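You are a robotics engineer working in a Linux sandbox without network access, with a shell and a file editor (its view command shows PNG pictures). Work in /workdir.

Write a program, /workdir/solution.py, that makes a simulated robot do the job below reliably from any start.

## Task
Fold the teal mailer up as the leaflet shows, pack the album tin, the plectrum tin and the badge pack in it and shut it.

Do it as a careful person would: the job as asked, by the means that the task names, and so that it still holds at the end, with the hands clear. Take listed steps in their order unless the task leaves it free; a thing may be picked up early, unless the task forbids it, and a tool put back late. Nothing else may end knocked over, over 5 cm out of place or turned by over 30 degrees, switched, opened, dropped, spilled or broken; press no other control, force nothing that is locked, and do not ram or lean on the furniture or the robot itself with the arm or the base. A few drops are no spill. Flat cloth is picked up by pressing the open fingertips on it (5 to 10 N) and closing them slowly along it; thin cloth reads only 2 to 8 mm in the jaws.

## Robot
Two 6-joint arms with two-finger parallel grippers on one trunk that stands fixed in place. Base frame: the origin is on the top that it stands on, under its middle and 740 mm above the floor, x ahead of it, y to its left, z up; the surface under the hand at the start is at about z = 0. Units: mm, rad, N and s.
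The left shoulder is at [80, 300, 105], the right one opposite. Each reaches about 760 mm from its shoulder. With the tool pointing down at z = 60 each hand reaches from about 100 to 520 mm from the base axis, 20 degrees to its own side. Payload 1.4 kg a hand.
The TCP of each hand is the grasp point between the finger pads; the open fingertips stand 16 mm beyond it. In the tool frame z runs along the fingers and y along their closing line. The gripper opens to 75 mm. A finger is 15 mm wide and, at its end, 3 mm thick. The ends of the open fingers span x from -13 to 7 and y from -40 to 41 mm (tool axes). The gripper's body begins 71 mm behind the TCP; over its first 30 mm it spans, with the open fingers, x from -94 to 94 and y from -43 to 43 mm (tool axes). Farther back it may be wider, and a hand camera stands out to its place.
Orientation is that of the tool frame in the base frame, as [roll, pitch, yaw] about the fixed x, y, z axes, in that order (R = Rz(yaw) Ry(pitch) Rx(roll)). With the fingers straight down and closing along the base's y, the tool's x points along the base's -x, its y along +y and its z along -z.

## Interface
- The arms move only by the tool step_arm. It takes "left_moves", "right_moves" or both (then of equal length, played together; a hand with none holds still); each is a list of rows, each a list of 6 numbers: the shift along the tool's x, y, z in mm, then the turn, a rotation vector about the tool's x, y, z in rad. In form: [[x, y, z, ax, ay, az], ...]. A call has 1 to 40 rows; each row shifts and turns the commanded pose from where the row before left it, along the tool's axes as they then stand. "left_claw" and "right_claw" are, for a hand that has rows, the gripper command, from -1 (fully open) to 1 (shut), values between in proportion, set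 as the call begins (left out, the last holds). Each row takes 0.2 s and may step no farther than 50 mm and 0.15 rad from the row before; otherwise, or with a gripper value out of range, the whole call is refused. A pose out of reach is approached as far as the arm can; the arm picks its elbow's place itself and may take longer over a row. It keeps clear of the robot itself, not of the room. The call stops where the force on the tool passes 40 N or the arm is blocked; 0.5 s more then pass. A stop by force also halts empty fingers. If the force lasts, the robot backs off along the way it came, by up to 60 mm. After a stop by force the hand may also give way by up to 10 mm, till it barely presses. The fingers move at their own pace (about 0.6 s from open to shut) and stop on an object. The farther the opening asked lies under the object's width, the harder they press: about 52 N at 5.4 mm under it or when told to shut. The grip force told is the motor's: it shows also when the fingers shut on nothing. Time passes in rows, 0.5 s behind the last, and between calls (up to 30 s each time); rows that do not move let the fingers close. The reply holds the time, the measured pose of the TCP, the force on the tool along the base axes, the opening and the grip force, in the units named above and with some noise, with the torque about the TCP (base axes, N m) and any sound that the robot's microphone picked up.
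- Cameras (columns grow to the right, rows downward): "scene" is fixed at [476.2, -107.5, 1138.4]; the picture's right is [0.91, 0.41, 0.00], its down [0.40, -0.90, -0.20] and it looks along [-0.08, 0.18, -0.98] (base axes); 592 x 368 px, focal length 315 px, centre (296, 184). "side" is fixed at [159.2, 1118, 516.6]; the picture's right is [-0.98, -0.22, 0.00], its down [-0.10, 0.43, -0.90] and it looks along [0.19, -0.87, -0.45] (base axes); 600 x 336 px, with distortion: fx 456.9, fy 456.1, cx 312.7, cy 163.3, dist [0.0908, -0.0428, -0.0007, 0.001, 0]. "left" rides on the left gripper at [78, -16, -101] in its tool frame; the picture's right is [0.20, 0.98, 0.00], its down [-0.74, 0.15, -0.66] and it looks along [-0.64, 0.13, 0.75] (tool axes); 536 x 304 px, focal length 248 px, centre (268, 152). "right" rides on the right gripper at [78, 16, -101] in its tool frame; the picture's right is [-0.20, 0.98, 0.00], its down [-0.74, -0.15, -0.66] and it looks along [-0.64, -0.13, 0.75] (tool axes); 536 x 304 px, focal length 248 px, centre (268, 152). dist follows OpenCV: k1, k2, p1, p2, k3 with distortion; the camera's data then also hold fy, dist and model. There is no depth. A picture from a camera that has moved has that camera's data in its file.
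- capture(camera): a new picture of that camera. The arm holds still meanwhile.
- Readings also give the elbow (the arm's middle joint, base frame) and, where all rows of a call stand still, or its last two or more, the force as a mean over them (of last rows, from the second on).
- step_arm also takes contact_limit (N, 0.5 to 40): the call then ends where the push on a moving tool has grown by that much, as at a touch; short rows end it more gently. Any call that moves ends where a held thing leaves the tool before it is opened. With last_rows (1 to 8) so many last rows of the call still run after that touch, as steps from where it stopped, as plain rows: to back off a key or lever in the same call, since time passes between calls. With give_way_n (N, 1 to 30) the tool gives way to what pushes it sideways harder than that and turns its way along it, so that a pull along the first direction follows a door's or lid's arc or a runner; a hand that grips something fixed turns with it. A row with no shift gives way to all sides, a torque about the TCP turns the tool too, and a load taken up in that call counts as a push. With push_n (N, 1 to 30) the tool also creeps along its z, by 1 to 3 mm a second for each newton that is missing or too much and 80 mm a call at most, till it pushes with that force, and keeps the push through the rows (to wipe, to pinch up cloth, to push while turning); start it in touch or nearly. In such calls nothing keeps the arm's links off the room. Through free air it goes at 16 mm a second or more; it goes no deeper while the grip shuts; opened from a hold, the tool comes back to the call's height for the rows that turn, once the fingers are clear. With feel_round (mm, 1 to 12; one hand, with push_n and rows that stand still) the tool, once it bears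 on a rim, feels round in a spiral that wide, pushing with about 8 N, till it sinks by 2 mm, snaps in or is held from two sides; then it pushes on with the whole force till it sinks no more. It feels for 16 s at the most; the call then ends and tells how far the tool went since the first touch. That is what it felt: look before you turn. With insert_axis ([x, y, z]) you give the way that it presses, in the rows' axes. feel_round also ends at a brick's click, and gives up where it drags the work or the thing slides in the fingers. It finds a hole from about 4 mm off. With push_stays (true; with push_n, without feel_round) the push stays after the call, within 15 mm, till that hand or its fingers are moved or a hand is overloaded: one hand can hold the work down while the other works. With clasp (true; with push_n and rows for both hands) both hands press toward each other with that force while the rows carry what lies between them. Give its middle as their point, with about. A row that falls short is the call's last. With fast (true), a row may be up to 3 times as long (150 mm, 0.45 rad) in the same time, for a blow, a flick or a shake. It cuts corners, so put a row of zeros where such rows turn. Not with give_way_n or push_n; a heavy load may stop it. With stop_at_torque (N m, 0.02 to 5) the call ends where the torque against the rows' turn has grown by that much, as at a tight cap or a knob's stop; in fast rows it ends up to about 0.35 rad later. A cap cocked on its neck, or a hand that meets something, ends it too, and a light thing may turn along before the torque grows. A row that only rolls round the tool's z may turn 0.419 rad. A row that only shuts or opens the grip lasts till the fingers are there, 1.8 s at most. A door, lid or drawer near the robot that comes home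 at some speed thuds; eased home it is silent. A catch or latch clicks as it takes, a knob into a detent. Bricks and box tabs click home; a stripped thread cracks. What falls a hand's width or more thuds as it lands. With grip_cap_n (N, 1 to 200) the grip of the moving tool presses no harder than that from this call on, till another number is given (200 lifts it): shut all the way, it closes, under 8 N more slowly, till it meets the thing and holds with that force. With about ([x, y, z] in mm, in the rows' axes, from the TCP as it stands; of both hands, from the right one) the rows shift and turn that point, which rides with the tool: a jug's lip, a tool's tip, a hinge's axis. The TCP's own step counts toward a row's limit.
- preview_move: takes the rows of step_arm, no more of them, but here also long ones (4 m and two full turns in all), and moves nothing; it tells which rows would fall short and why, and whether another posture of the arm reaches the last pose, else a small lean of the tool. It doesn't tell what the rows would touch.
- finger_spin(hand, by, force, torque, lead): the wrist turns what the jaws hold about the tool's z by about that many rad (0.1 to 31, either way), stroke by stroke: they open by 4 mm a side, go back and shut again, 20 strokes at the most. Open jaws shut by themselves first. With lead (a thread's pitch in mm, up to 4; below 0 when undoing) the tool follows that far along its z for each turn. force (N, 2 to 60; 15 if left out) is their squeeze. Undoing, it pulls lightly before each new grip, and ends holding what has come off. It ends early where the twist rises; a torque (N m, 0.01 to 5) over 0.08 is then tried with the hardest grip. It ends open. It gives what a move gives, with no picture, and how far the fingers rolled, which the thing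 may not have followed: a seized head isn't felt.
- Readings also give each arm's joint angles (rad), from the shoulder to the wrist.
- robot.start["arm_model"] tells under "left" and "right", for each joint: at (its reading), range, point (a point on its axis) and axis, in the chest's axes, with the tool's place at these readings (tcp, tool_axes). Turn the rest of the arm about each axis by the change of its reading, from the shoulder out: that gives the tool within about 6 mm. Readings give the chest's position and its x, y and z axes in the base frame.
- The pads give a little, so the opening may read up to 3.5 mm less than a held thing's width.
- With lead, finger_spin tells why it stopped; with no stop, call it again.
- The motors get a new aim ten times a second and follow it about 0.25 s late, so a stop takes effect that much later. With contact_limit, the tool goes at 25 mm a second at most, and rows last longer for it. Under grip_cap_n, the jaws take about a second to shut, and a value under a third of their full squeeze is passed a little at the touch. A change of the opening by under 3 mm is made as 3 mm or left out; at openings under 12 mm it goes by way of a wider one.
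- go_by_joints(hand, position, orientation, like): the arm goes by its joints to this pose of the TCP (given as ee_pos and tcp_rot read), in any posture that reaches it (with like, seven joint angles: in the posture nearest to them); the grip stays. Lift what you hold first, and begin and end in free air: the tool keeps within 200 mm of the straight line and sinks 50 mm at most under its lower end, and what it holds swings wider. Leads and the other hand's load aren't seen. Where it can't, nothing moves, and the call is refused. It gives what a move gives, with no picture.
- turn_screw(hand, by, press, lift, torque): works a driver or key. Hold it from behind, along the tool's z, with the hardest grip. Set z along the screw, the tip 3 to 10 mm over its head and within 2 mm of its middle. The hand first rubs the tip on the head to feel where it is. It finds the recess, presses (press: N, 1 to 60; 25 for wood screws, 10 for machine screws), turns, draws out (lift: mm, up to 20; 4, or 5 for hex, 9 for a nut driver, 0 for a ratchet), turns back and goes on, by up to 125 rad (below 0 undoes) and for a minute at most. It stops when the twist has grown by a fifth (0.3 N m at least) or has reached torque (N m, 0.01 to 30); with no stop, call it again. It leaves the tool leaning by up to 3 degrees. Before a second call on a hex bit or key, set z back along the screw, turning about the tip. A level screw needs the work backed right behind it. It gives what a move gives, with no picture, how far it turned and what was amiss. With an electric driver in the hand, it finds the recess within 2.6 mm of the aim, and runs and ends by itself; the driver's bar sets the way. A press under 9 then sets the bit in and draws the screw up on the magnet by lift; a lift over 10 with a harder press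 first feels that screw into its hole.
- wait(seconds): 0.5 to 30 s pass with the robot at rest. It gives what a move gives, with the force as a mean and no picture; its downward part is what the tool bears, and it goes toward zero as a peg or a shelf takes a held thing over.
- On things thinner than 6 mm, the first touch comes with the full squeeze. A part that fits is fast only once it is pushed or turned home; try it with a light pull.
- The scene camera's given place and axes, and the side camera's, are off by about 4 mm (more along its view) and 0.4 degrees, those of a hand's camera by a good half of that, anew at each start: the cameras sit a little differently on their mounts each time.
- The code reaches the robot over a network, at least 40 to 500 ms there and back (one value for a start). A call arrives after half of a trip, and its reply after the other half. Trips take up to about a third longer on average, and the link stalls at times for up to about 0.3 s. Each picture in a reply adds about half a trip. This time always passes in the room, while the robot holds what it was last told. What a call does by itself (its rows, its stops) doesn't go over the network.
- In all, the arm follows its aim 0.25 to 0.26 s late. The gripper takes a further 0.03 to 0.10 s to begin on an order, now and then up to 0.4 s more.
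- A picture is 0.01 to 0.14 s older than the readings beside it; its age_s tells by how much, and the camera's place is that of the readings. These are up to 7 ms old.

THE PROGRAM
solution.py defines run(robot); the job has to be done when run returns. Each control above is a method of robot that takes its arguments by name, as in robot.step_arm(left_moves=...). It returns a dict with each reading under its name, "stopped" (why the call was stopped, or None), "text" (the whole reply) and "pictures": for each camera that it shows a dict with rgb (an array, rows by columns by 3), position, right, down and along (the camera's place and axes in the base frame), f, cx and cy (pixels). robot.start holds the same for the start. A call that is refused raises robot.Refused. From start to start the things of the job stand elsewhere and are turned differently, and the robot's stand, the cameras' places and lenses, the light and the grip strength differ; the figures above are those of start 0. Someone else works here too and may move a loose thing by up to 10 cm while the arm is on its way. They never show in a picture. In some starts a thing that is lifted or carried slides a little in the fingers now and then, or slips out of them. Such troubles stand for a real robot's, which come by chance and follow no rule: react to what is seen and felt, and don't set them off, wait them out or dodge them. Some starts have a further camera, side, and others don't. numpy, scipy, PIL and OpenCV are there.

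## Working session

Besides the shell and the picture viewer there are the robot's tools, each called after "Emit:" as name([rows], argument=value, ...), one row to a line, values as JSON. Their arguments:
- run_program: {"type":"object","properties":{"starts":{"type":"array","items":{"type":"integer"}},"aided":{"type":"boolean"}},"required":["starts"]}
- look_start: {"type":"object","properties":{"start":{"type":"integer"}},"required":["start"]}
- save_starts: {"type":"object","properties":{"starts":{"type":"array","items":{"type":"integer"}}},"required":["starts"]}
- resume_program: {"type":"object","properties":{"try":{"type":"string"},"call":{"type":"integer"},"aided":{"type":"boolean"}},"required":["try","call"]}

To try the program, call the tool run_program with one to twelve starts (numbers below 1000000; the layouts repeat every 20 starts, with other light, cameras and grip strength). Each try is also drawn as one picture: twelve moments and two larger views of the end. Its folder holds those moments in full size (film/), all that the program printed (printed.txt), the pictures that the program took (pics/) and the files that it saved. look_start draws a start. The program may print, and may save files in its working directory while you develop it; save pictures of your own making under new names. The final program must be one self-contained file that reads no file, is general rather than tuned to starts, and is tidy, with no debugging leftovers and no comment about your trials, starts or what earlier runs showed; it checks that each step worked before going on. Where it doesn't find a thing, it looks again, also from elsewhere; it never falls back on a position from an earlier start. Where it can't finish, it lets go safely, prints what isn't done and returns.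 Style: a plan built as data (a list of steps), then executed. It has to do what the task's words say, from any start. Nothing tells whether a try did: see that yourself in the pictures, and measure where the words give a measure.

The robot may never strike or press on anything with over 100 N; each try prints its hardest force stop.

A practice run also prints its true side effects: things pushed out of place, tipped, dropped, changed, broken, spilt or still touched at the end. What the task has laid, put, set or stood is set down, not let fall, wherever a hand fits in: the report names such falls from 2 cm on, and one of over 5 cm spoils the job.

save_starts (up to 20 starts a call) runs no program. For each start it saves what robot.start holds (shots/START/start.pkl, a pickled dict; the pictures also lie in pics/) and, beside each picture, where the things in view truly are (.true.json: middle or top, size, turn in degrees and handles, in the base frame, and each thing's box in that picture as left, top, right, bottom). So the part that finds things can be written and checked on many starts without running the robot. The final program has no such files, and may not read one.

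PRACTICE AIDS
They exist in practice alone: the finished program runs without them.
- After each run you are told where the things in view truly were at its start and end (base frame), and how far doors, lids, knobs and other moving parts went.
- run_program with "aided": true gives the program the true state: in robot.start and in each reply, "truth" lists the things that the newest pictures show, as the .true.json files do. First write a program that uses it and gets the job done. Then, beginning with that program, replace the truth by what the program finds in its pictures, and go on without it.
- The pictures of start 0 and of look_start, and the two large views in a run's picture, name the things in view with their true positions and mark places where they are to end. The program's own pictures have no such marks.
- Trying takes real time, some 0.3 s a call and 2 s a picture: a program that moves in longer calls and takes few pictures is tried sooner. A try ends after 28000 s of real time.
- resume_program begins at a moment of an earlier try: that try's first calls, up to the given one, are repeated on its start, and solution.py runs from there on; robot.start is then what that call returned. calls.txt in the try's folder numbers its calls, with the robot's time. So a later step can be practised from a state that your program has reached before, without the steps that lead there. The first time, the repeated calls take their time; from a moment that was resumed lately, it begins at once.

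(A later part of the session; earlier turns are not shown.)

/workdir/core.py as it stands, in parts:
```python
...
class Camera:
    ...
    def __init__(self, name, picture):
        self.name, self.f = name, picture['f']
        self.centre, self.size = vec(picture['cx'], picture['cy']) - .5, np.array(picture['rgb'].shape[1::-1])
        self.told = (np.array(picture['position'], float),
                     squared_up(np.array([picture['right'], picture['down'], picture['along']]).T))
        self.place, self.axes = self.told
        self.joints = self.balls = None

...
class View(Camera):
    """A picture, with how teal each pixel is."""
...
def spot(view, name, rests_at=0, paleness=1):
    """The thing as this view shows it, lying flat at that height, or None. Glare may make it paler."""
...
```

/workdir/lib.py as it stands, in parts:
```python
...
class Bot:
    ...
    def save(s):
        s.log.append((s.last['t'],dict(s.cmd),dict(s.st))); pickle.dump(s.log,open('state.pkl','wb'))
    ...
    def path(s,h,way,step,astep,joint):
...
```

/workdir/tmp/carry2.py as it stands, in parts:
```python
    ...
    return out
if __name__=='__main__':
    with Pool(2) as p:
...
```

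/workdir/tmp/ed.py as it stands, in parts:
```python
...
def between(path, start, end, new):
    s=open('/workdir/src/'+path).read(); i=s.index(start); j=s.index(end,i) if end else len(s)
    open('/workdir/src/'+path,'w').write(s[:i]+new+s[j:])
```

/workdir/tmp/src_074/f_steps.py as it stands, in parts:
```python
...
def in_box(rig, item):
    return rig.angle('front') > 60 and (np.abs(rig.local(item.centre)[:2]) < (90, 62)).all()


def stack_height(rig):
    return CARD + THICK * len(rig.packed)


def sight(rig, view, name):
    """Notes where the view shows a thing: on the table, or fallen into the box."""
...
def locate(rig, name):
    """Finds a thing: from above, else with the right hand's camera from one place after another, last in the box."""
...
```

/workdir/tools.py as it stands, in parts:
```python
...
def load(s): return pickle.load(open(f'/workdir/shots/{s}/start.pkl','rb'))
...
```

View /workdir/runs/075_start106/film.png

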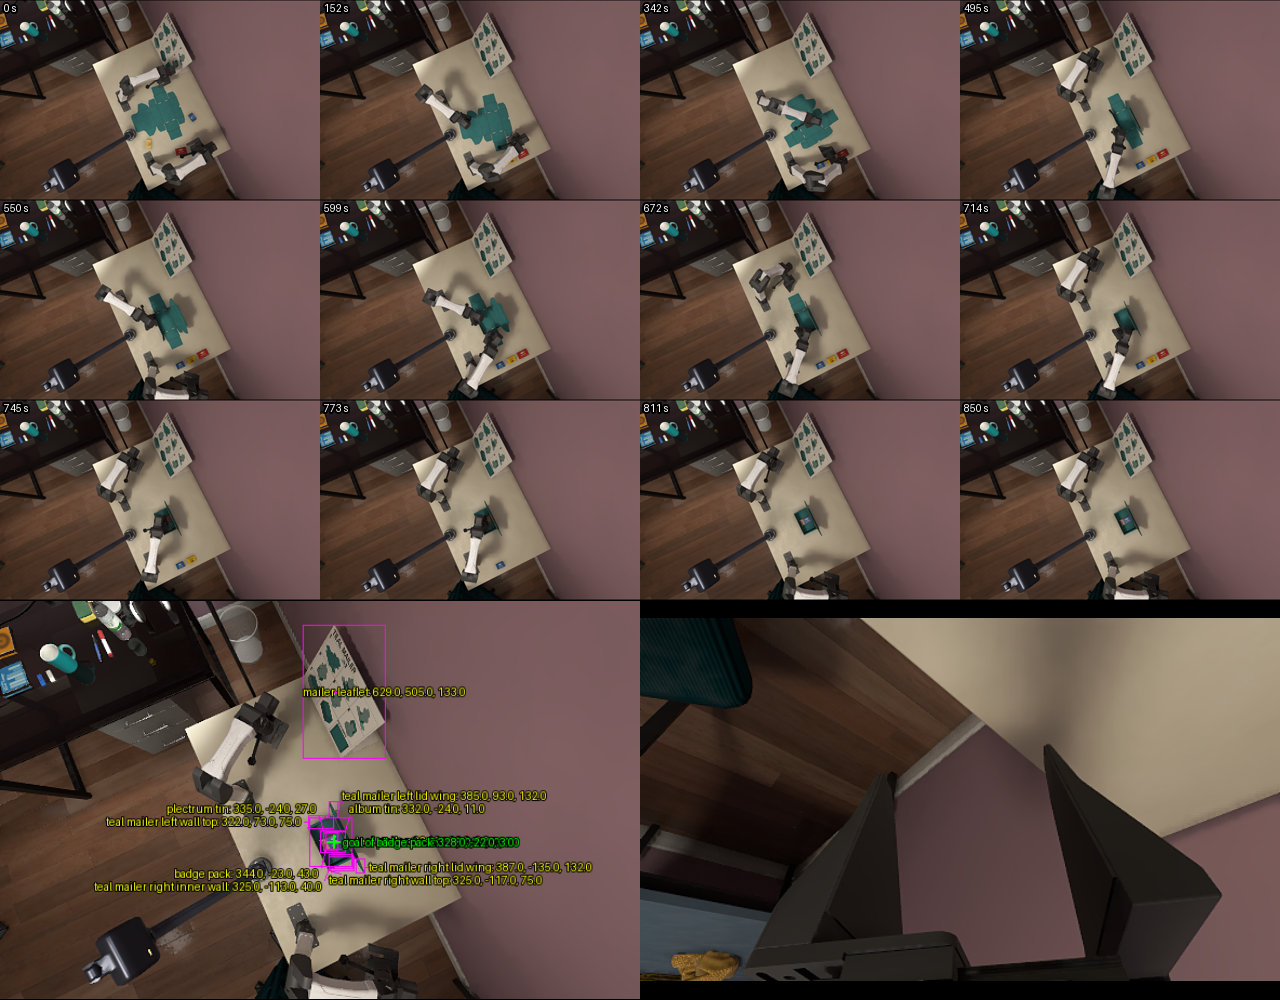

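```bash
cd /workdir && ls runs/075_start106/pics | grep png | tail -30 | tr '\n' ' '; echo; cat > tmp/sightcheck.py <<'EOF'
import sys, json, glob, numpy as np
sys.path.insert(0,'/workdir')
import core as C
from PIL import Image
def view(path):
    d=json.load(open(path.replace('.png','.json'))); d['rgb']=np.array(Image.open(path).convert('RGB'))
    v=C.View('right' if 'right' in path else 'scene',d); v.covered=np.zeros(d['rgb'].shape[:2],bool); return v
if __name__=='__main__':
    run=sys.argv[1]; name=sys.argv[2]; h=float(sys.argv[3]); n=int(sys.argv[4])
    for p in sorted(glob.glob(f'/workdir/runs/{run}/pics/*.png'))[-n:]:
        v=view(p)
        r=[C.spot(v,name,z) for z in (0,h)]
        print(p.split('/')[-1], v.place.round(), [None if i is None else (i.centre.round().tolist(), round(i.yaw)) for i in r])
EOF
python tmp/sightcheck.py 075_start106 'badge pack' 35 22; cat runs/075_start104/printed.txt; ls runs/075_start104/pics | grep png | tail -62 | tr '\n' ' '
```

```text
423_right.png 424_scene.png 428_right.png 430_right.png 431_scene.png 432_scene.png 433_scene.png 435_right.png 441_right.png 442_scene.png 446_right.png 448_right.png 449_scene.png 450_scene.png 451_scene.png 453_right.png 454_scene.png 460_right.png 461_scene.png 465_right.png 471_right.png 472_scene.png 473_scene.png 474_scene.png 476_right.png 483_right.png 484_scene.png 485_scene.png 486_scene.png 488_right.png 
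441_right.png [158.  -2. 193.] [None, None]
442_scene.png [ 304.   66. 1186.] [([273.0, -408.0, 8.0], 185), ([270.0, -392.0, 43.0], 180)]
446_right.png [163.  -2. 191.] [None, None]
448_right.png [163.  -2. 191.] [None, None]
449_scene.png [ 304.   66. 1186.] [([273.0, -408.0, 8.0], 185), ([270.0, -392.0, 43.0], 180)]
450_scene.png [ 304.   66. 1186.] [([272.0, -407.0, 8.0], 187), ([269.0, -392.0, 43.0], 181)]
451_scene.png [ 304.   66. 1186.] [([273.0, -408.0, 8.0], 185), ([270.0, -392.0, 43.0], 180)]
453_right.png [  97. -414.  163.] [None, None]
454_scene.png [ 304.   66. 1186.] [([268.0, -405.0, 8.0], 187), None]
460_right.png [159.  -2. 192.] [None, None]
461_scene.png [ 304.   66. 1186.] [None, None]
465_right.png [162.  -2. 193.] [None, ([367.0, -7.0, 43.0], -1)]
471_right.png [ 197. -384.  250.] [None, None]
472_scene.png [ 304.   66. 1186.] [([335.0, -21.0, 8.0], 5), ([332.0, -16.0, 43.0], 18)]
473_scene.png [ 304.   66. 1186.] [([336.0, -20.0, 8.0], 5), ([335.0, -19.0, 43.0], -3)]
474_scene.png [ 304.   66. 1186.] [([336.0, -20.0, 8.0], 5), ([335.0, -19.0, 43.0], -3)]
476_right.png [159. -19. 202.] [([406.0, -5.0, 8.0], -16), ([368.0, -7.0, 43.0], -1)]
483_right.png [ 198. -385.  247.] [None, None]
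484_scene.png [ 304.   66. 1186.] [([337.0, -20.0, 8.0], 10), ([332.0, -19.0, 43.0], 9)]
485_scene.png [ 304.   66. 1186.] [([335.0, -21.0, 8.0], 5), ([332.0, -16.0, 43.0], 18)]
486_scene.png [ 304.   66. 1186.] [([336.0, -20.0, 8.0], 5), ([335.0, -19.0, 43.0], -3)]
488_right.png [159. -20. 201.] [None, ([367.0, -5.0, 43.0], -1)]
Trying to pack the album tin: there is no room for the right hand.
The mailer is folded, packed and shut.
388_scene.png 389_scene.png 391_right.png 396_right.png 397_scene.png 398_scene.png 405_right.png 406_scene.png 407_scene.png 408_scene.png 410_right.png 414_scene.png 419_right.png 420_scene.png 422_right.png 428_right.png 429_scene.png 433_right.png 435_right.png 436_scene.png 437_scene.png 438_scene.png 440_right.png 446_right.png 447_scene.png 451_right.png 453_right.png 454_scene.png 455_scene.png 456_scene.png 458_right.png 464_right.png 465_scene.png 469_right.png 471_right.png 472_scene.png 476_left.png 477_scene.png 483_right.png 484_scene.png 488_right.png 489_scene.png 491_right.png 492_scene.png 505_right.png 506_scene.png 508_right.png 509_scene.png 511_right.png 512_scene.png 514_right.png 515_scene.png 517_right.png 518_scene.png 520_right.png 521_scene.png 533_right.png 534_scene.png 536_right.png 537_scene.png 545_right.png 546_scene.png 
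```

```bash
cd /workdir && python - <<'EOF'
from PIL import Image, ImageDraw
names='388_scene 391_right 396_right 397_scene 398_scene 405_right 406_scene 410_right 414_scene'.split()
M=Image.new('RGB',(536*3,304*3))
for i,n in enumerate(names):
    im=Image.open(f'runs/075_start104/pics/{n}.png').convert('RGB').resize((536,304))
    ImageDraw.Draw(im).text((4,4),n,fill=(255,255,0)); M.paste(im,(536*(i%3),304*(i//3)))
M.save('tmp/m104.png')
EOF
python - <<'EOF'
import sys,glob; sys.path.insert(0,'/workdir/tmp'); sys.path.insert(0,'/workdir')
from sightcheck import *
for n in '388_scene 389_scene 391_right 397_scene 398_scene 406_scene 407_scene 408_scene 410_right 414_scene 419_right 420_scene 422_right'.split():
    v=view(f'/workdir/runs/075_start104/pics/{n}.png')
    print(n, v.place.round(), [None if (i:=C.spot(v,k)) is None else (i.centre.round().tolist(), round(i.yaw)) for k in C.KINDS])
EOF
```

```text
388_scene [-221.  183. 1508.] [None, ([373.0, -419.0, 8.0], 179), ([475.0, -421.0, 8.0], 179)]
389_scene [-221.  183. 1508.] [None, ([373.0, -419.0, 8.0], 179), ([475.0, -421.0, 8.0], 179)]
391_right [  96. -403.  163.] [([283.0, -428.0, 8.0], 4), ([396.0, -425.0, 8.0], 4), None]
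397_scene [-221.  183. 1508.] [([226.0, -339.0, 8.0], 179), ([374.0, -415.0, 8.0], 176), ([478.0, -418.0, 8.0], 179)]
398_scene [-221.  183. 1508.] [([230.0, -337.0, 8.0], 179), ([375.0, -412.0, 8.0], 173), ([475.0, -421.0, 8.0], 179)]
406_scene [-221.  183. 1508.] [([228.0, -339.0, 8.0], 181), ([373.0, -419.0, 8.0], 179), ([475.0, -418.0, 8.0], 179)]
407_scene [-221.  183. 1508.] [([229.0, -339.0, 8.0], 181), ([373.0, -419.0, 8.0], 177), ([475.0, -421.0, 8.0], 179)]
408_scene [-221.  183. 1508.] [([229.0, -338.0, 8.0], -2), ([373.0, -419.0, 8.0], 179), ([475.0, -421.0, 8.0], 179)]
410_right [ 184. -340.  220.] [([235.0, -345.0, 8.0], 3), ([389.0, -416.0, 8.0], -4), None]
414_scene [-221.  183. 1508.] [([238.0, -358.0, 8.0], 172), None, None]
419_right [ 220. -414.  221.] [([275.0, -424.0, 8.0], 3), ([387.0, -421.0, 8.0], 4), ([509.0, -415.0, 8.0], 1)]
420_scene [-221.  183. 1508.] [([269.0, -413.0, 8.0], 173), None, ([478.0, -418.0, 8.0], 179)]
422_right [ 100. -400.  162.] [([282.0, -427.0, 8.0], 4), ([396.0, -425.0, 8.0], 4), None]
```

View /workdir/tmp/m104.png

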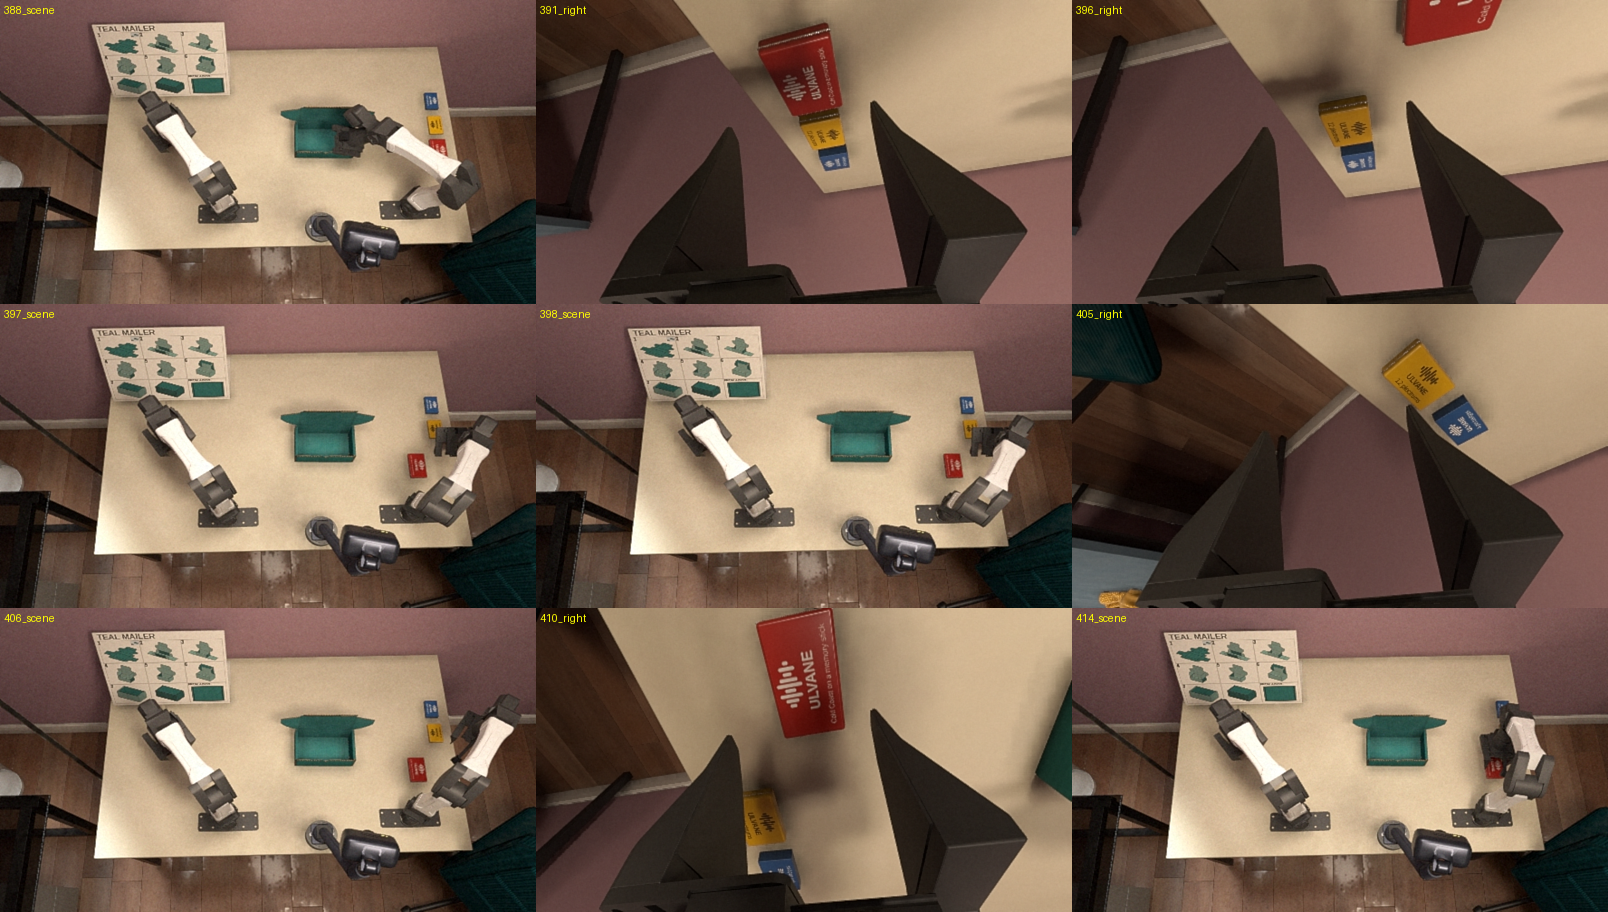

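```bash
cd /workdir/tmp && python - <<'EOF'
from ed import *
between('f_steps.py','def sight(rig, view, name):','def locate(rig, name):','''def sight(rig, view, name):
    """Notes where the view shows a thing: in the box if it would lie there at either height, else on the table."""
    on_table, on_stack = (spot(view, name, height) for height in (0, stack_height(rig)))
    item = on_stack if any(guess and in_box(rig, guess) for guess in (on_table, on_stack)) else on_table
    if item:
        rig.items[name] = item
    return item


''')
EOF
cd .. && python build.py && diff tmp/core_074.py core.py; awk 'length>120' core.py | wc -l
cat > tmp/sc2.py <<'EOF'
import sys,glob; sys.path.insert(0,'/workdir/tmp'); sys.path.insert(0,'/workdir')
from sightcheck import *
from multiprocessing import Pool
def one(d):
    out=[]
    for p in sorted(glob.glob(d+'/pics/*_right.png'))[-30:]:
        j=json.load(open(p.replace('.png','.json'))); P=np.array(j['position']); A=np.array(j['along'])
        if abs(P[1]+20)<60 and 120<P[0]<200 and 175<P[2]<215 and A[0]>.8:
            v=view(p)
            for k,(name) in enumerate(C.KINDS):
                r=[C.spot(v,name,z) for z in (0,C.CARD+16*k)]
                r=[None if i is None else i.centre.round().astype(int).tolist()[:2] for i in r]
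                if any(x and abs(x[1]+20)<120 for x in r): out.append((p.split('/')[-1][:3],name[0],*r))
    return d,out
with Pool(4) as pool:
    for d,out in pool.map(one,sorted(glob.glob('/workdir/runs/07[45]_start*'))):
        print(d.split('/')[-1], ' | '.join(' '.join(map(str,o)) for o in out if o[1]!='a'))
EOF
(timeout 200 python tmp/sc2.py; ) & timeout 200 python tmp/fake.py "" 14 2>&1 | tail -2; wait; tail -1 /tmp/dry/log.txt
```

```text
1213,1216c1213,1215
<     """Notes where the view shows a thing: on the table, or fallen into the box."""
<     item = spot(view, name)
<     if item and in_box(rig, item):
<         item = spot(view, name, stack_height(rig))
---
>     """Notes where the view shows a thing: in the box if it would lie there at either height, else on the table."""
>     on_table, on_stack = (spot(view, name, height) for height in (0, stack_height(rig)))
>     item = on_stack if any(guess and in_box(rig, guess) for guess in (on_table, on_stack)) else on_table
0
074_start100 466 p [348, -42] [333, -39] | 468 p [348, -42] [333, -38] | 479 p [350, -37] [335, -35] | 484 b [364, -40] [331, -35]
074_start101 486 p [354, -8] [340, -6] | 488 p [357, -8] [341, -6] | 500 p [347, -8] [338, -4] | 505 b None [339, -7]
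074_start102 465 p [340, -35] [325, -29] | 467 p [340, -35] [323, -32] | 478 p [330, -36] None | 483 b [355, -32] [325, -29]
074_start103 426 p [349, -56] [331, -53] | 428 p [348, -57] [331, -53] | 444 b None [325, -51]
074_start92 384 p None [353, 6] | 386 p None [355, 6] | 406 p [358, 9] None | 411 b None [346, 3]
074_start93 487 p [357, -48] [339, -45] | 489 p [356, -51] [339, -48] | 500 p [349, -57] None | 505 b [369, -50] [337, -43]
074_start94 446 p [365, -4] [347, -3] | 448 p [360, -11] [344, -6] | 459 p [361, -2] [346, -2] | 464 b None [340, -5]
074_start95 421 p [344, -47] [328, -43] | 423 p [343, -48] [328, -43] | 434 p [339, -49] [326, -44] | 439 b [359, -50] [328, -43]
074_start96 401 p [354, 1] [337, 1] | 403 p [354, -2] [337, 0] | 421 b None [330, -1]
074_start97 449 p [343, -28] [329, -26] | 451 p [344, -29] [329, -26] | 462 p [340, -27] [327, -24] | 467 b None [330, -25]
074_start98 490 p [349, -40] [332, -37] | 492 p [350, -40] [332, -37] | 503 p [348, -40] [334, -37] | 508 b None [333, -36]
074_start99 458 p None [356, 13] | 460 p None [357, 16] | 471 p [364, 12] [353, 17] | 476 b None [352, 18]
075_start104 451 p [347, -33] [333, -31] | 453 p [346, -32] [333, -31] | 464 p [338, -35] None | 469 b None [330, -27]
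075_start105 435 p [340, -36] [324, -32] | 437 p [338, -38] [321, -33] | 448 p [336, -33] None | 453 b [350, -36] [319, -30]
075_start106 446 p [367, -7] [349, -6] | 448 p [367, -7] [348, -5] | 460 p [369, -6] [351, -6] | 465 b None [367, -7] | 476 b [406, -5] [368, -7] | 488 b None [367, -5]
075_start107 451 p None [330, -20] | 453 p [349, -16] [333, -15] | 464 p [340, -15] [323, -12] | 469 b None [330, -16]
075_start108 421 p [365, -58] [348, -54] | 423 p [366, -57] [347, -53] | 434 p [365, -54] [349, -54] | 439 b None [343, -57]
075_start109 455 p [333, -35] [319, -31] | 457 p [331, -38] [317, -34] | 475 b [346, -36] [318, -31]
075_start110 451 p [364, -21] [349, -18] | 453 p None [346, -23] | 464 p [354, -26] [343, -17] | 469 b None [343, -17]
075_start111 495 p [352, -15] [332, -13] | 497 p [350, -15] [334, -13] | 508 p [347, -13] None | 513 b None [331, -12]
075_start112 394 p [387, 5] [369, 4] | 396 p [389, 0] [369, 4] | 407 p [382, 6] [365, 5] | 412 b None [360, 1]
075_start113 450 p [343, -50] [325, -45] | 452 p [342, -48] [325, -44] | 463 p [334, -52] None | 468 b [358, -45] [325, -41]
075_start114 454 p None [352, -7] | 456 p None [352, -7] | 467 p [368, -8] [352, -5] | 472 b None [352, -6]
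075_start115 446 p [331, -53] [316, -47] | 448 p [332, -53] [317, -47] | 466 b [338, -51] [310, -44]

418 
418 ## END t=611 cpu=35 
```

```bash
cd /workdir && cp core.py tmp/core_076.py && cp -r src tmp/src_076 && cp core.py solution.py && cmp solution.py tmp/core_076.py
```

```text
(no output)
```

Emit:
run_program(starts=[116,117,118,119,120,121,122,123,124,125,126,127])

```text
start 116: the program ran to its end; ended at 789 s after 438 calls; force stops 0; side effects: none; picture: runs/076_start116/film.png
truly, at the start (base frame, mm): teal mailer middle [371.0, 120.0, 2.0], turned 13.0 degrees; album tin middle [261.0, -226.0, 8.0], turned 121.0 degrees; teal mailer inside top [370.0, 124.0, 3.0], turned 13.0 degrees; plectrum tin middle [377.0, -272.0, 8.0], turned 107.0 degrees; badge pack middle [506.0, -113.0, 8.0], turned 86.0 degrees; teal mailer right lid wing middle [440.0, 330.0, 2.0], turned to 0.0 degrees (shut 90.0, open 0.0); teal mailer lid middle [328.0, 305.0, 2.0], turned to -0.0 degrees (shut 90.0, open 0.0); teal mailer back wall middle [349.0, 213.0, 2.0], turned to -0.0 degrees (shut 90.0, open 0.0); teal mailer right back ear middle [468.0, 239.0, 2.0], turned to 0.0 degrees (shut 90.0, open 0.0); teal mailer tuck flap middle [308.0, 393.0, 2.0], turned to -0.0 degrees (shut 90.0, open 0.0); teal mailer left lid wing middle [217.0, 279.0, 2.0], turned to 0.0 degrees (shut 90.0, open 0.0); teal mailer right outer wall middle [502.0, 150.0, 2.0], turned to -0.0 degrees (shut 90.0, open 0.0); teal mailer left back ear middle [231.0, 184.0, 2.0], turned to 0.0 degrees (shut 90.0, open 0.0); teal mailer right wall top middle [541.0, 159.0, 2.0], turned to 0.0 degrees (shut 90.0, open 0.0); teal mailer right inner wall middle [579.0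, 168.0, 2.0], turned to 0.0 degrees (shut 90.0, open 0.0); teal mailer left outer wall middle [239.0, 90.0, 2.0], turned to -0.0 degrees (shut 90.0, open 0.0)
truly, at the end (base frame, mm): teal mailer middle [331.0, -16.0, 2.0], turned -86.0 degrees; album tin middle [340.0, -15.0, 11.0], turned 4.0 degrees; teal mailer inside top [335.0, -16.0, 3.0], turned -86.0 degrees; plectrum tin middle [340.0, -15.0, 27.0], turned -175.0 degrees; badge pack middle [337.0, -14.0, 43.0], turned 3.0 degrees; teal mailer right wall top middle [337.0, -111.0, 75.0], turned to 80.0 degrees (shut 90.0, open 0.0); teal mailer right front ear middle [305.0, -113.0, 37.0], turned to 89.5 degrees (shut 90.0, open 0.0); teal mailer right outer wall middle [338.0, -114.0, 38.0], turned to 89.7 degrees (shut 90.0, open 0.0); teal mailer right inner wall middle [337.0, -107.0, 40.0], turned to 99.4 degrees (shut 90.0, open 0.0); teal mailer right lid wing middle [339.0, -103.0, 45.0], turned to 89.2 degrees (shut 90.0, open 0.0); teal mailer right back ear middle [369.0, -109.0, 36.0], turned to 89.5 degrees (shut 90.0, open 0.0); mailer leaflet middle [629.0, 505.0, 133.0], turned -90.0 degrees; teal mailer left wall top middle [325.0, 79.0, 75.0], turned to 82.4 degrees (shut 90.0, open 0.0); teal mailer left outer wall middle [325.0, 82.0, 38.0], turned to 89.7 degrees (shut 90.0, open 0.0); teal mailer left front ear middle [292.0, 77.0, 37.0], turned to 89.5 degrees (shut 90.0, open 0.0); teal mailer left inner wall middle [325.0, 75.0, 39.0], turned to 97.0 degrees (shut 90.0, open 0.0)
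truly, parts that move: teal mailer right lid wing turns from 90 (shut) to 0 (open) degrees: 0 at the start, 0 to 105 on the way, 89.2 at the end; teal mailer lid turns from 90 (shut) to 0 (open) degrees: -0 at the start, -2.1 to 91.3 on the way, 91.3 at the end; teal mailer back wall turns from 90 (shut) to 0 (open) degrees: -0 at the start, -0 to 152.3 on the way, 91 at the end; teal mailer right back ear turns from 90 (shut) to 0 (open) degrees: 0 at the start, -40.7 to 171.8 on the way, 89.5 at the end; teal mailer tuck flap turns from 90 (shut) to 0 (open) degrees: -0 at the start, -0 to 123.4 on the way, 88.4 at the end; teal mailer left lid wing turns from 90 (shut) to 0 (open) degrees: 0 at the start, -1.3 to 172 on the way, 103.1 at the end; teal mailer right outer wall turns from 90 (shut) to 0 (open) degrees: -0 at the start, -0 to 90.3 on the way, 89.7 at the end; teal mailer left back ear turns from 90 (shut) to 0 (open) degrees: 0 at the start, -40.7 to 172 on the way, 89.5 at the end
The mailer is folded, packed and shut.

start 117: the program ran to its end; ended at 813 s after 499 calls; force stops 0; side effects: none; picture: runs/076_start117/film.png
truly, at the start (base frame, mm): teal mailer middle [310.0, 102.0, 2.0], turned -95.0 degrees; album tin middle [199.0, -232.0, 8.0], turned -86.0 degrees; teal mailer inside top [314.0, 102.0, 3.0], turned -95.0 degrees; plectrum tin middle [345.0, -228.0, 8.0], turned -33.0 degrees; badge pack middle [492.0, -181.0, 8.0], turned -99.0 degrees; teal mailer left inner wall middle [330.0, 315.0, 2.0], turned to 0.0 degrees (shut 90.0, open 0.0); teal mailer left wall top middle [327.0, 276.0, 2.0], turned to 0.0 degrees (shut 90.0, open 0.0); teal mailer left back ear middle [415.0, 214.0, 2.0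], turned to 0.0 degrees (shut 90.0, open 0.0); teal mailer left outer wall middle [323.0, 237.0, 2.0], turned to -0.0 degrees (shut 90.0, open 0.0); teal mailer left lid wing middle [509.0, 198.0, 2.0], turned to 0.0 degrees (shut 90.0, open 0.0); teal mailer left front ear middle [228.0, 232.0, 2.0], turned to -0.0 degrees (shut 90.0, open 0.0); teal mailer back wall middle [405.0, 93.0, 2.0], turned to -0.0 degrees (shut 90.0, open 0.0); teal mailer right inner wall middle [290.0, -111.0, 2.0], turned to 0.0 degrees (shut 90.0, open 0.0); teal mailer lid middle [499.0, 85.0, 2.0], turned to -0.0 degrees (shut 90.0, open 0.0); teal mailer right wall top middle [294.0, -72.0, 2.0], turned to 0.0 degrees (shut 90.0, open 0.0); teal mailer front wall middle [215.0, 111.0, 2.0], turned to -0.0 degrees (shut 90.0, open 0.0)
truly, at the end (base frame, mm): teal mailer middle [317.0, -28.0, 2.0], turned -87.0 degrees; album tin middle [326.0, -31.0, 11.0], turned -177.0 degrees; teal mailer inside top [321.0, -28.0, 3.0], turned -87.0 degrees; plectrum tin middle [329.0, -30.0, 27.0], turned 4.0 degrees; badge pack middle [326.0, -30.0, 43.0], turned -177.0 degrees; teal mailer right wall top middle [322.0, -124.0, 75.0], turned to 80.6 degrees (shut 90.0, open 0.0); teal mailer right front ear middle [289.0, -125.0, 37.0], turned to 89.5 degrees (shut 90.0, open 0.0); teal mailer right outer wall middle [322.0, -127.0, 38.0], turned to 89.7 degrees (shut 90.0, open 0.0); teal mailer right inner wall middle [322.0, -120.0, 40.0], turned to 98.8 degrees (shut 90.0, open 0.0); teal mailer right lid wing middle [323.0, -116.0, 45.0], turned to 89.2 degrees (shut 90.0, open 0.0); teal mailer right back ear middle [354.0, -122.0, 36.0], turned to 89.5 degrees (shut 90.0, open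 0.0); mailer leaflet middle [629.0, 505.0, 133.0], turned -90.0 degrees; teal mailer left wall top middle [312.0, 67.0, 75.0], turned to 81.9 degrees (shut 90.0, open 0.0); teal mailer left outer wall middle [312.0, 70.0, 38.0], turned to 89.7 degrees (shut 90.0, open 0.0); teal mailer left front ear middle [279.0, 65.0, 37.0], turned to 89.5 degrees (shut 90.0, open 0.0); teal mailer left inner wall middle [312.0, 63.0, 40.0], turned to 97.5 degrees (shut 90.0, open 0.0)
truly, parts that move: teal mailer left inner wall turns from 90 (shut) to 0 (open) degrees: 0 at the start, 0 to 108.4 on the way, 97.5 at the end; teal mailer left wall top turns from 90 (shut) to 0 (open) degrees: 0 at the start, 0 to 98.2 on the way, 81.9 at the end; teal mailer left back ear turns from 90 (shut) to 0 (open) degrees: 0 at the start, -44.2 to 171.7 on the way, 89.5 at the end; teal mailer left outer wall turns from 90 (shut) to 0 (open) degrees: -0 at the start, -0.1 to 90.3 on the way, 89.7 at the end; teal mailer left lid wing turns from 90 (shut) to 0 (open) degrees: 0 at the start, -1.4 to 172 on the way, 103.2 at the end; teal mailer left front ear turns from 90 (shut) to 0 (open) degrees: -0 at the start, -35.8 to 161.1 on the way, 89.5 at the end; teal mailer back wall turns from 90 (shut) to 0 (open) degrees: -0 at the start, -0 to 153.3 on the way, 91 at the end; teal mailer right inner wall turns from 90 (shut) to 0 (open) degrees: 0 at the start, 0 to 110.7 on the way, 98.8 at the end
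The mailer is folded, packed and shut.

start 118: the program ran to its end; ended at 1029 s after 504 calls; force stops 0; side effects: none; picture: runs/076_start118/film.png
truly, at the start (base frame, mm): teal mailer middle [296.0, 179.0, 2.0], turned 179.0 degrees; album tin middle [244.0, -201.0, 8.0], turned -85.0 degrees; teal mailer inside top [296.0, 175.0, 3.0], turned 179.0 degrees; plectrum tin middle [445.0, -129.0, 8.0], turned -108.0 degrees; badge pack middle [585.0, -63.0, 8.0], turned 80.0 degrees; teal mailer left front ear middle [419.0, 271.0, 2.0], turned to -0.0 degrees (shut 90.0, open 0.0); teal mailer front wall middle [298.0, 274.0, 2.0], turned to 0.0 degrees (shut 90.0, open 0.0); teal mailer left outer wall middle [431.0, 176.0, 2.0], turned to -0.0 degrees (shut 90.0, open 0.0); teal mailer left wall top middle [471.0, 175.0, 2.0], turned to 0.0 degrees (shut 90.0, open 0.0); teal mailer left inner wall middle [510.0, 174.0, 2.0], turned to 0.0 degrees (shut 90.0, open 0.0); teal mailer left back ear middle [415.0, 82.0, 2.0], turned to 0.0 degrees (shut 90.0, open 0.0); teal mailer right front ear middle [177.0, 276.0, 2.0], turned to -0.0 degrees (shut 90.0, open 0.0); teal mailer tuck flap middle [290.0, -101.0, 2.0], turned to -0.0 degrees (shut 90.0, open 0.0); teal mailer back wall middle [294.0, 83.0, 2.0], turned to -0.0 degrees (shut 90.0, open 0.0); teal mailer right outer wall middle [161.0, 182.0, 2.0], turned to -0.0 degrees (shut 90.0, open 0.0); teal mailer left lid wing middle [406.0, -13.0, 2.0], turned to 0.0 degrees (shut 90.0, open 0.0)
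truly, at the end (base frame, mm): teal mailer middle [312.0, -32.0, 2.0], turned -90.0 degrees; album tin middle [319.0, -32.0, 11.0], turned 180.0 degrees; plectrum tin middle [322.0, -31.0, 27.0], turned 179.0 degrees; badge pack middle [322.0, -31.0, 43.0], turned -1.0 degrees; teal mailer right wall top middle [313.0, -127.0, 75.0], turned to 80.4 degrees (shut 90.0, open 0.0); teal mailer right front ear middle [280.0, -127.0, 37.0], turned to 89.5 degrees (shut 90.0, open 0.0); teal mailer right outer wall middle [313.0, -130.0, 38.0], turned to 89.7 degrees (shut 90.0, open 0.0); teal mailer right inner wall middle [313.0, -123.0, 40.0], turned to 99.0 degrees (shut 90.0, open 0.0); teal mailer right lid wing middle [314.0, -119.0, 45.0], turned to 89.2 degrees (shut 90.0, open 0.0); mailer leaflet middle [629.0, 505.0, 133.0], turned -90.0 degrees; teal mailer left wall top middle [312.0, 64.0, 75.0], turned to 80.7 degrees (shut 90.0, open 0.0); teal mailer left outer wall middle [312.0, 67.0, 38.0], turned to 89.7 degrees (shut 90.0, open 0.0); teal mailer left front ear middle [279.0, 63.0, 37.0], turned to 89.5 degrees (shut 90.0, open 0.0); teal mailer left inner wall middle [312.0, 60.0, 40.0], turned to 98.6 degrees (shut 90.0, open 0.0); teal mailer left back ear middle [344.0, 64.0, 36.0], turned to 89.5 degrees (shut 90.0, open 0.0); teal mailer left lid wing middle [313.0, 49.0, 46.0], turned to 103.2 degrees (shut 90.0, open 0.0)
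truly, parts that move: teal mailer left front ear turns from 90 (shut) to 0 (open) degrees: -0 at the start, -43.4 to 171 on the way, 89.5 at the end; teal mailer front wall turns from 90 (shut) to 0 (open) degrees: 0 at the start, 0 to 152 on the way, 89.3 at the end; teal mailer left outer wall turns from 90 (shut) to 0 (open) degrees: -0 at the start, -0.8 to 90.3 on the way, 89.7 at the end; teal mailer left wall top turns from 90 (shut) to 0 (open) degrees: 0 at the start, 0 to 98.3 on the way, 80.7 at the end; teal mailer left inner wall turns from 90 (shut) to 0 (open) degrees: 0 at the start, -0.1 to 110.1 on the way, 98.6 at the end; teal mailer left back ear turns from 90 (shut) to 0 (open) degrees: 0 at the start, -34.6 to 158.2 on the way, 89.5 at the end; teal mailer right front ear turns from 90 (shut) to 0 (open) degrees: -0 at the start, -43.4 to 172 on the way, 89.5 at the end; teal mailer tuck flap turns from 90 (shut) to 0 (open) degrees: -0 at the start, -0 to 122.2 on the way, 88.4 at the end
The mailer is folded, packed and shut.

start 119: the program ran to its end; ended at 821 s after 468 calls; force stops 0; side effects: none; picture: runs/076_start119/film.png
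truly, at the start (base frame, mm): teal mailer middle [268.0, 130.0, 2.0], turned -114.0 degrees; album tin middle [531.0, -295.0, 8.0], turned -3.0 degrees; teal mailer inside top [271.0, 128.0, 3.0], turned -114.0 degrees; plectrum tin middle [295.0, -163.0, 8.0], turned -131.0 degrees; badge pack middle [494.0, -134.0, 8.0], turned -35.0 degrees; teal mailer left inner wall middle [355.0, 325.0, 2.0], turned to 0.0 degrees (shut 90.0, open 0.0); teal mailer left wall top middle [339.0, 290.0, 2.0], turned to 0.0 degrees (shut 90.0, open 0.0); teal mailer left outer wall middle [323.0, 253.0, 2.0], turned to -0.0 degrees (shut 90.0, open 0.0); teal mailer left back ear middle [403.0, 202.0, 2.0], turned to 0.0 degrees (shut 90.0, open 0.0); teal mailer left lid wing middle [487.0, 157.0, 2.0], turned to 0.0 degrees (shut 90.0, open 0.0); teal mailer left front ear middle [232.0, 279.0, 2.0], turned to -0.0 degrees (shut 90.0, open 0.0); teal mailer back wall middle [355.0, 91.0, 2.0], turned to -0.0 degrees (shut 90.0, open 0.0); teal mailer lid middle [441.0, 53.0, 2.0], turned to -0.0 degrees (shut 90.0, open 0.0); teal mailer front wall middle [181.0, 169.0, 2.0], turned to -0.0 degrees (shut 90.0, open 0.0); teal mailer right lid wing middle [394.0, -52.0, 2.0], turned to 0.0 degrees (shut 90.0, open 0.0); mailer leaflet middle [629.0, 505.0, 133.0], turned -90.0 degrees
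truly, at the end (base frame, mm): teal mailer middle [351.0, -16.0, 2.0], turned -85.0 degrees; album tin middle [357.0, -17.0, 11.0], turned 5.0 degrees; teal mailer inside top [355.0, -16.0, 3.0], turned -85.0 degrees; plectrum tin middle [360.0, -18.0, 27.0], turned -176.0 degrees; badge pack middle [360.0, -16.0, 43.0], turned 5.0 degrees; teal mailer right wall top middle [360.0, -111.0, 75.0], turned to 80.6 degrees (shut 90.0, open 0.0); teal mailer right front ear middle [327.0, -114.0, 37.0], turned to 89.5 degrees (shut 90.0, open 0.0); teal mailer right outer wall middle [360.0, -114.0, 38.0], turned to 89.7 degrees (shut 90.0, open 0.0); teal mailer right inner wall middle [360.0, -107.0, 40.0], turned to 98.8 degrees (shut 90.0, open 0.0); teal mailer right lid wing middle [361.0, -103.0, 45.0], turned to 89.2 degrees (shut 90.0, open 0.0); teal mailer right back ear middle [392.0, -108.0, 36.0], turned to 89.5 degrees (shut 90.0, open 0.0); mailer leaflet middle [629.0, 505.0, 133.0], turned -90.0 degrees; teal mailer left wall top middle [343.0, 78.0, 75.0], turned to 80.7 degrees (shut 90.0, open 0.0); teal mailer left outer wall middle [343.0, 82.0, 38.0], turned to 89.7 degrees (shut 90.0, open 0.0); teal mailer left front ear middle [310.0, 76.0, 37.0], turned to 89.5 degrees (shut 90.0, open 0.0); teal mailer left inner wall middle [343.0, 75.0, 40.0], turned to 98.7 degrees (shut 90.0, open 0.0)
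truly, parts that move: teal mailer left inner wall turns from 90 (shut) to 0 (open) degrees: 0 at the start, 0 to 106.5 on the way, 98.7 at the end; teal mailer left wall top turns from 90 (shut) to 0 (open) degrees: 0 at the start, 0 to 98.3 on the way, 80.7 at the end; teal mailer left outer wall turns from 90 (shut) to 0 (open) degrees: -0 at the start, -0.1 to 90.3 on the way, 89.7 at the end; teal mailer left back ear turns from 90 (shut) to 0 (open) degrees: 0 at the start, -45.1 to 170.4 on the way, 89.5 at the end; teal mailer left lid wing turns from 90 (shut) to 0 (open) degrees: 0 at the start, -1.5 to 172 on the way, 103.2 at the end; teal mailer left front ear turns from 90 (shut) to 0 (open) degrees: -0 at the start, -29.8 to 162 on the way, 89.5 at the end; teal mailer back wall turns from 90 (shut) to 0 (open) degrees: -0 at the start, -0 to 153.6 on the way, 91 at the end; teal mailer lid turns from 90 (shut) to 0 (open) degrees: -0 at the start, -2.1 to 91.3 on the way, 91.3 at the end
The mailer is folded, packed and shut.

start 120: the program ran to its end; ended at 1017 s after 520 calls; force stops 0; side effects: none; picture: runs/076_start120/film.png
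truly, at the start (base frame, mm): teal mailer middle [213.0, 84.0, 2.0], turned -88.0 degrees; album tin middle [390.0, -226.0, 8.0], turned -145.0 degrees; teal mailer inside top [217.0, 84.0, 3.0], turned -88.0 degrees; plectrum tin middle [542.0, -287.0, 8.0], turned -101.0 degrees; badge pack middle [487.0, -135.0, 8.0], turned 1.0 degrees; teal mailer left lid wing middle [398.0, 205.0, 2.0], turned to 0.0 degrees (shut 90.0, open 0.0); teal mailer left back ear middle [302.0, 209.0, 2.0], turned to 0.0 degrees (shut 90.0, open 0.0); teal mailer left inner wall middle [205.0, 298.0, 2.0], turned to 0.0 degrees (shut 90.0, open 0.0); teal mailer left wall top middle [206.0, 259.0, 2.0], turned to 0.0 degrees (shut 90.0, open 0.0); teal mailer lid middle [402.0, 91.0, 2.0], turned to -0.0 degrees (shut 90.0, open 0.0); teal mailer left outer wall middle [208.0, 219.0, 2.0], turned to -0.0 degrees (shut 90.0, open 0.0); teal mailer tuck flap middle [492.0, 94.0, 2.0], turned to -0.0 degrees (shut 90.0, open 0.0); teal mailer back wall middle [308.0, 87.0, 2.0], turned to -0.0 degrees (shut 90.0, open 0.0); teal mailer right inner wall middle [220.0, -130.0, 2.0], turned to 0.0 degrees (shut 90.0, open 0.0); teal mailer right lid wing middle [406.0, -23.0, 2.0], turned to 0.0 degrees (shut 90.0, open 0.0); teal mailer right wall top middle [219.0, -91.0, 2.0], turned to 0.0 degrees (shut 90.0, open 0.0)
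truly, at the end (base frame, mm): teal mailer middle [332.0, -25.0, 2.0], turned -89.0 degrees; album tin middle [341.0, -26.0, 11.0], turned -179.0 degrees; teal mailer inside top [336.0, -25.0, 3.0], turned -89.0 degrees; plectrum tin middle [344.0, -26.0, 27.0], turned 1.0 degrees; badge pack middle [340.0, -28.0, 43.0], turned 1.0 degrees; teal mailer right wall top middle [334.0, -121.0, 75.0], turned to 80.3 degrees (shut 90.0, open 0.0); teal mailer right outer wall middle [335.0, -124.0, 38.0], turned to 89.7 degrees (shut 90.0, open 0.0); teal mailer right inner wall middle [334.0, -117.0, 40.0], turned to 99.1 degrees (shut 90.0, open 0.0); teal mailer right lid wing middle [336.0, -113.0, 45.0], turned to 89.2 degrees (shut 90.0, open 0.0); mailer leaflet middle [629.0, 505.0, 133.0], turned -90.0 degrees; teal mailer right back ear middle [366.0, -120.0, 36.0], turned to 89.5 degrees (shut 90.0, open 0.0); teal mailer left wall top middle [330.0, 70.0, 75.0], turned to 80.6 degrees (shut 90.0, open 0.0); teal mailer left outer wall middle [330.0, 73.0, 38.0], turned to 89.7 degrees (shut 90.0, open 0.0); teal mailer left front ear middle [298.0, 69.0, 37.0], turned to 89.5 degrees (shut 90.0, open 0.0); teal mailer left inner wall middle [331.0, 66.0, 40.0], turned to 98.8 degrees (shut 90.0, open 0.0); teal mailer left back ear middle [362.0, 70.0, 36.0], turned to 89.5 degrees (shut 90.0, open 0.0)
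truly, parts that move: teal mailer left lid wing turns from 90 (shut) to 0 (open) degrees: 0 at the start, -0.8 to 172 on the way, 103.2 at the end; teal mailer left back ear turns from 90 (shut) to 0 (open) degrees: 0 at the start, -36.1 to 171.9 on the way, 89.5 at the end; teal mailer left inner wall turns from 90 (shut) to 0 (open) degrees: 0 at the start, 0 to 105.5 on the way, 98.8 at the end; teal mailer left wall top turns from 90 (shut) to 0 (open) degrees: 0 at the start, 0 to 98.3 on the way, 80.6 at the end; teal mailer lid turns from 90 (shut) to 0 (open) degrees: -0 at the start, -2.1 to 91.3 on the way, 91.3 at the end; teal mailer left outer wall turns from 90 (shut) to 0 (open) degrees: -0 at the start, -0.1 to 90.3 on the way, 89.7 at the end; teal mailer tuck flap turns from 90 (shut) to 0 (open) degrees: -0 at the start, -0 to 125.3 on the way, 88.4 at the end; teal mailer back wall turns from 90 (shut) to 0 (open) degrees: -0 at the start, -0.1 to 151 on the way, 91 at the end
The mailer is folded, packed and shut.

start 121: the program ran to its end; ended at 951 s after 531 calls; force stops 0; side effects: none; picture: runs/076_start121/film.png
truly, at the start (base frame, mm): teal mailer middle [294.0, 111.0, 2.0], turned 75.0 degrees; album tin middle [399.0, -215.0, 8.0], turned 30.0 degrees; teal mailer inside top [290.0, 112.0, 3.0], turned 75.0 degrees; plectrum tin middle [449.0, -325.0, 8.0], turned 87.0 degrees; badge pack middle [525.0, -218.0, 8.0], turned 129.0 degrees; teal mailer right inner wall middle [348.0, 318.0, 2.0], turned to 0.0 degrees (shut 90.0, open 0.0); teal mailer right wall top middle [338.0, 280.0, 2.0], turned to 0.0 degrees (shut 90.0, open 0.0); teal mailer right outer wall middle [328.0, 241.0, 2.0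], turned to -0.0 degrees (shut 90.0, open 0.0); teal mailer right front ear middle [416.0, 204.0, 2.0], turned to -0.0 degrees (shut 90.0, open 0.0); teal mailer right back ear middle [233.0, 252.0, 2.0], turned to 0.0 degrees (shut 90.0, open 0.0); teal mailer front wall middle [386.0, 87.0, 2.0], turned to 0.0 degrees (shut 90.0, open 0.0); teal mailer back wall middle [201.0, 135.0, 2.0], turned to -0.0 degrees (shut 90.0, open 0.0); teal mailer left inner wall middle [240.0, -96.0, 2.0], turned to 0.0 degrees (shut 90.0, open 0.0); teal mailer right lid wing middle [140.0, 269.0, 2.0], turned to 0.0 degrees (shut 90.0, open 0.0); teal mailer left front ear middle [354.0, -30.0, 2.0], turned to -0.0 degrees (shut 90.0, open 0.0); teal mailer left wall top middle [250.0, -58.0, 2.0], turned to 0.0 degrees (shut 90.0, open 0.0)
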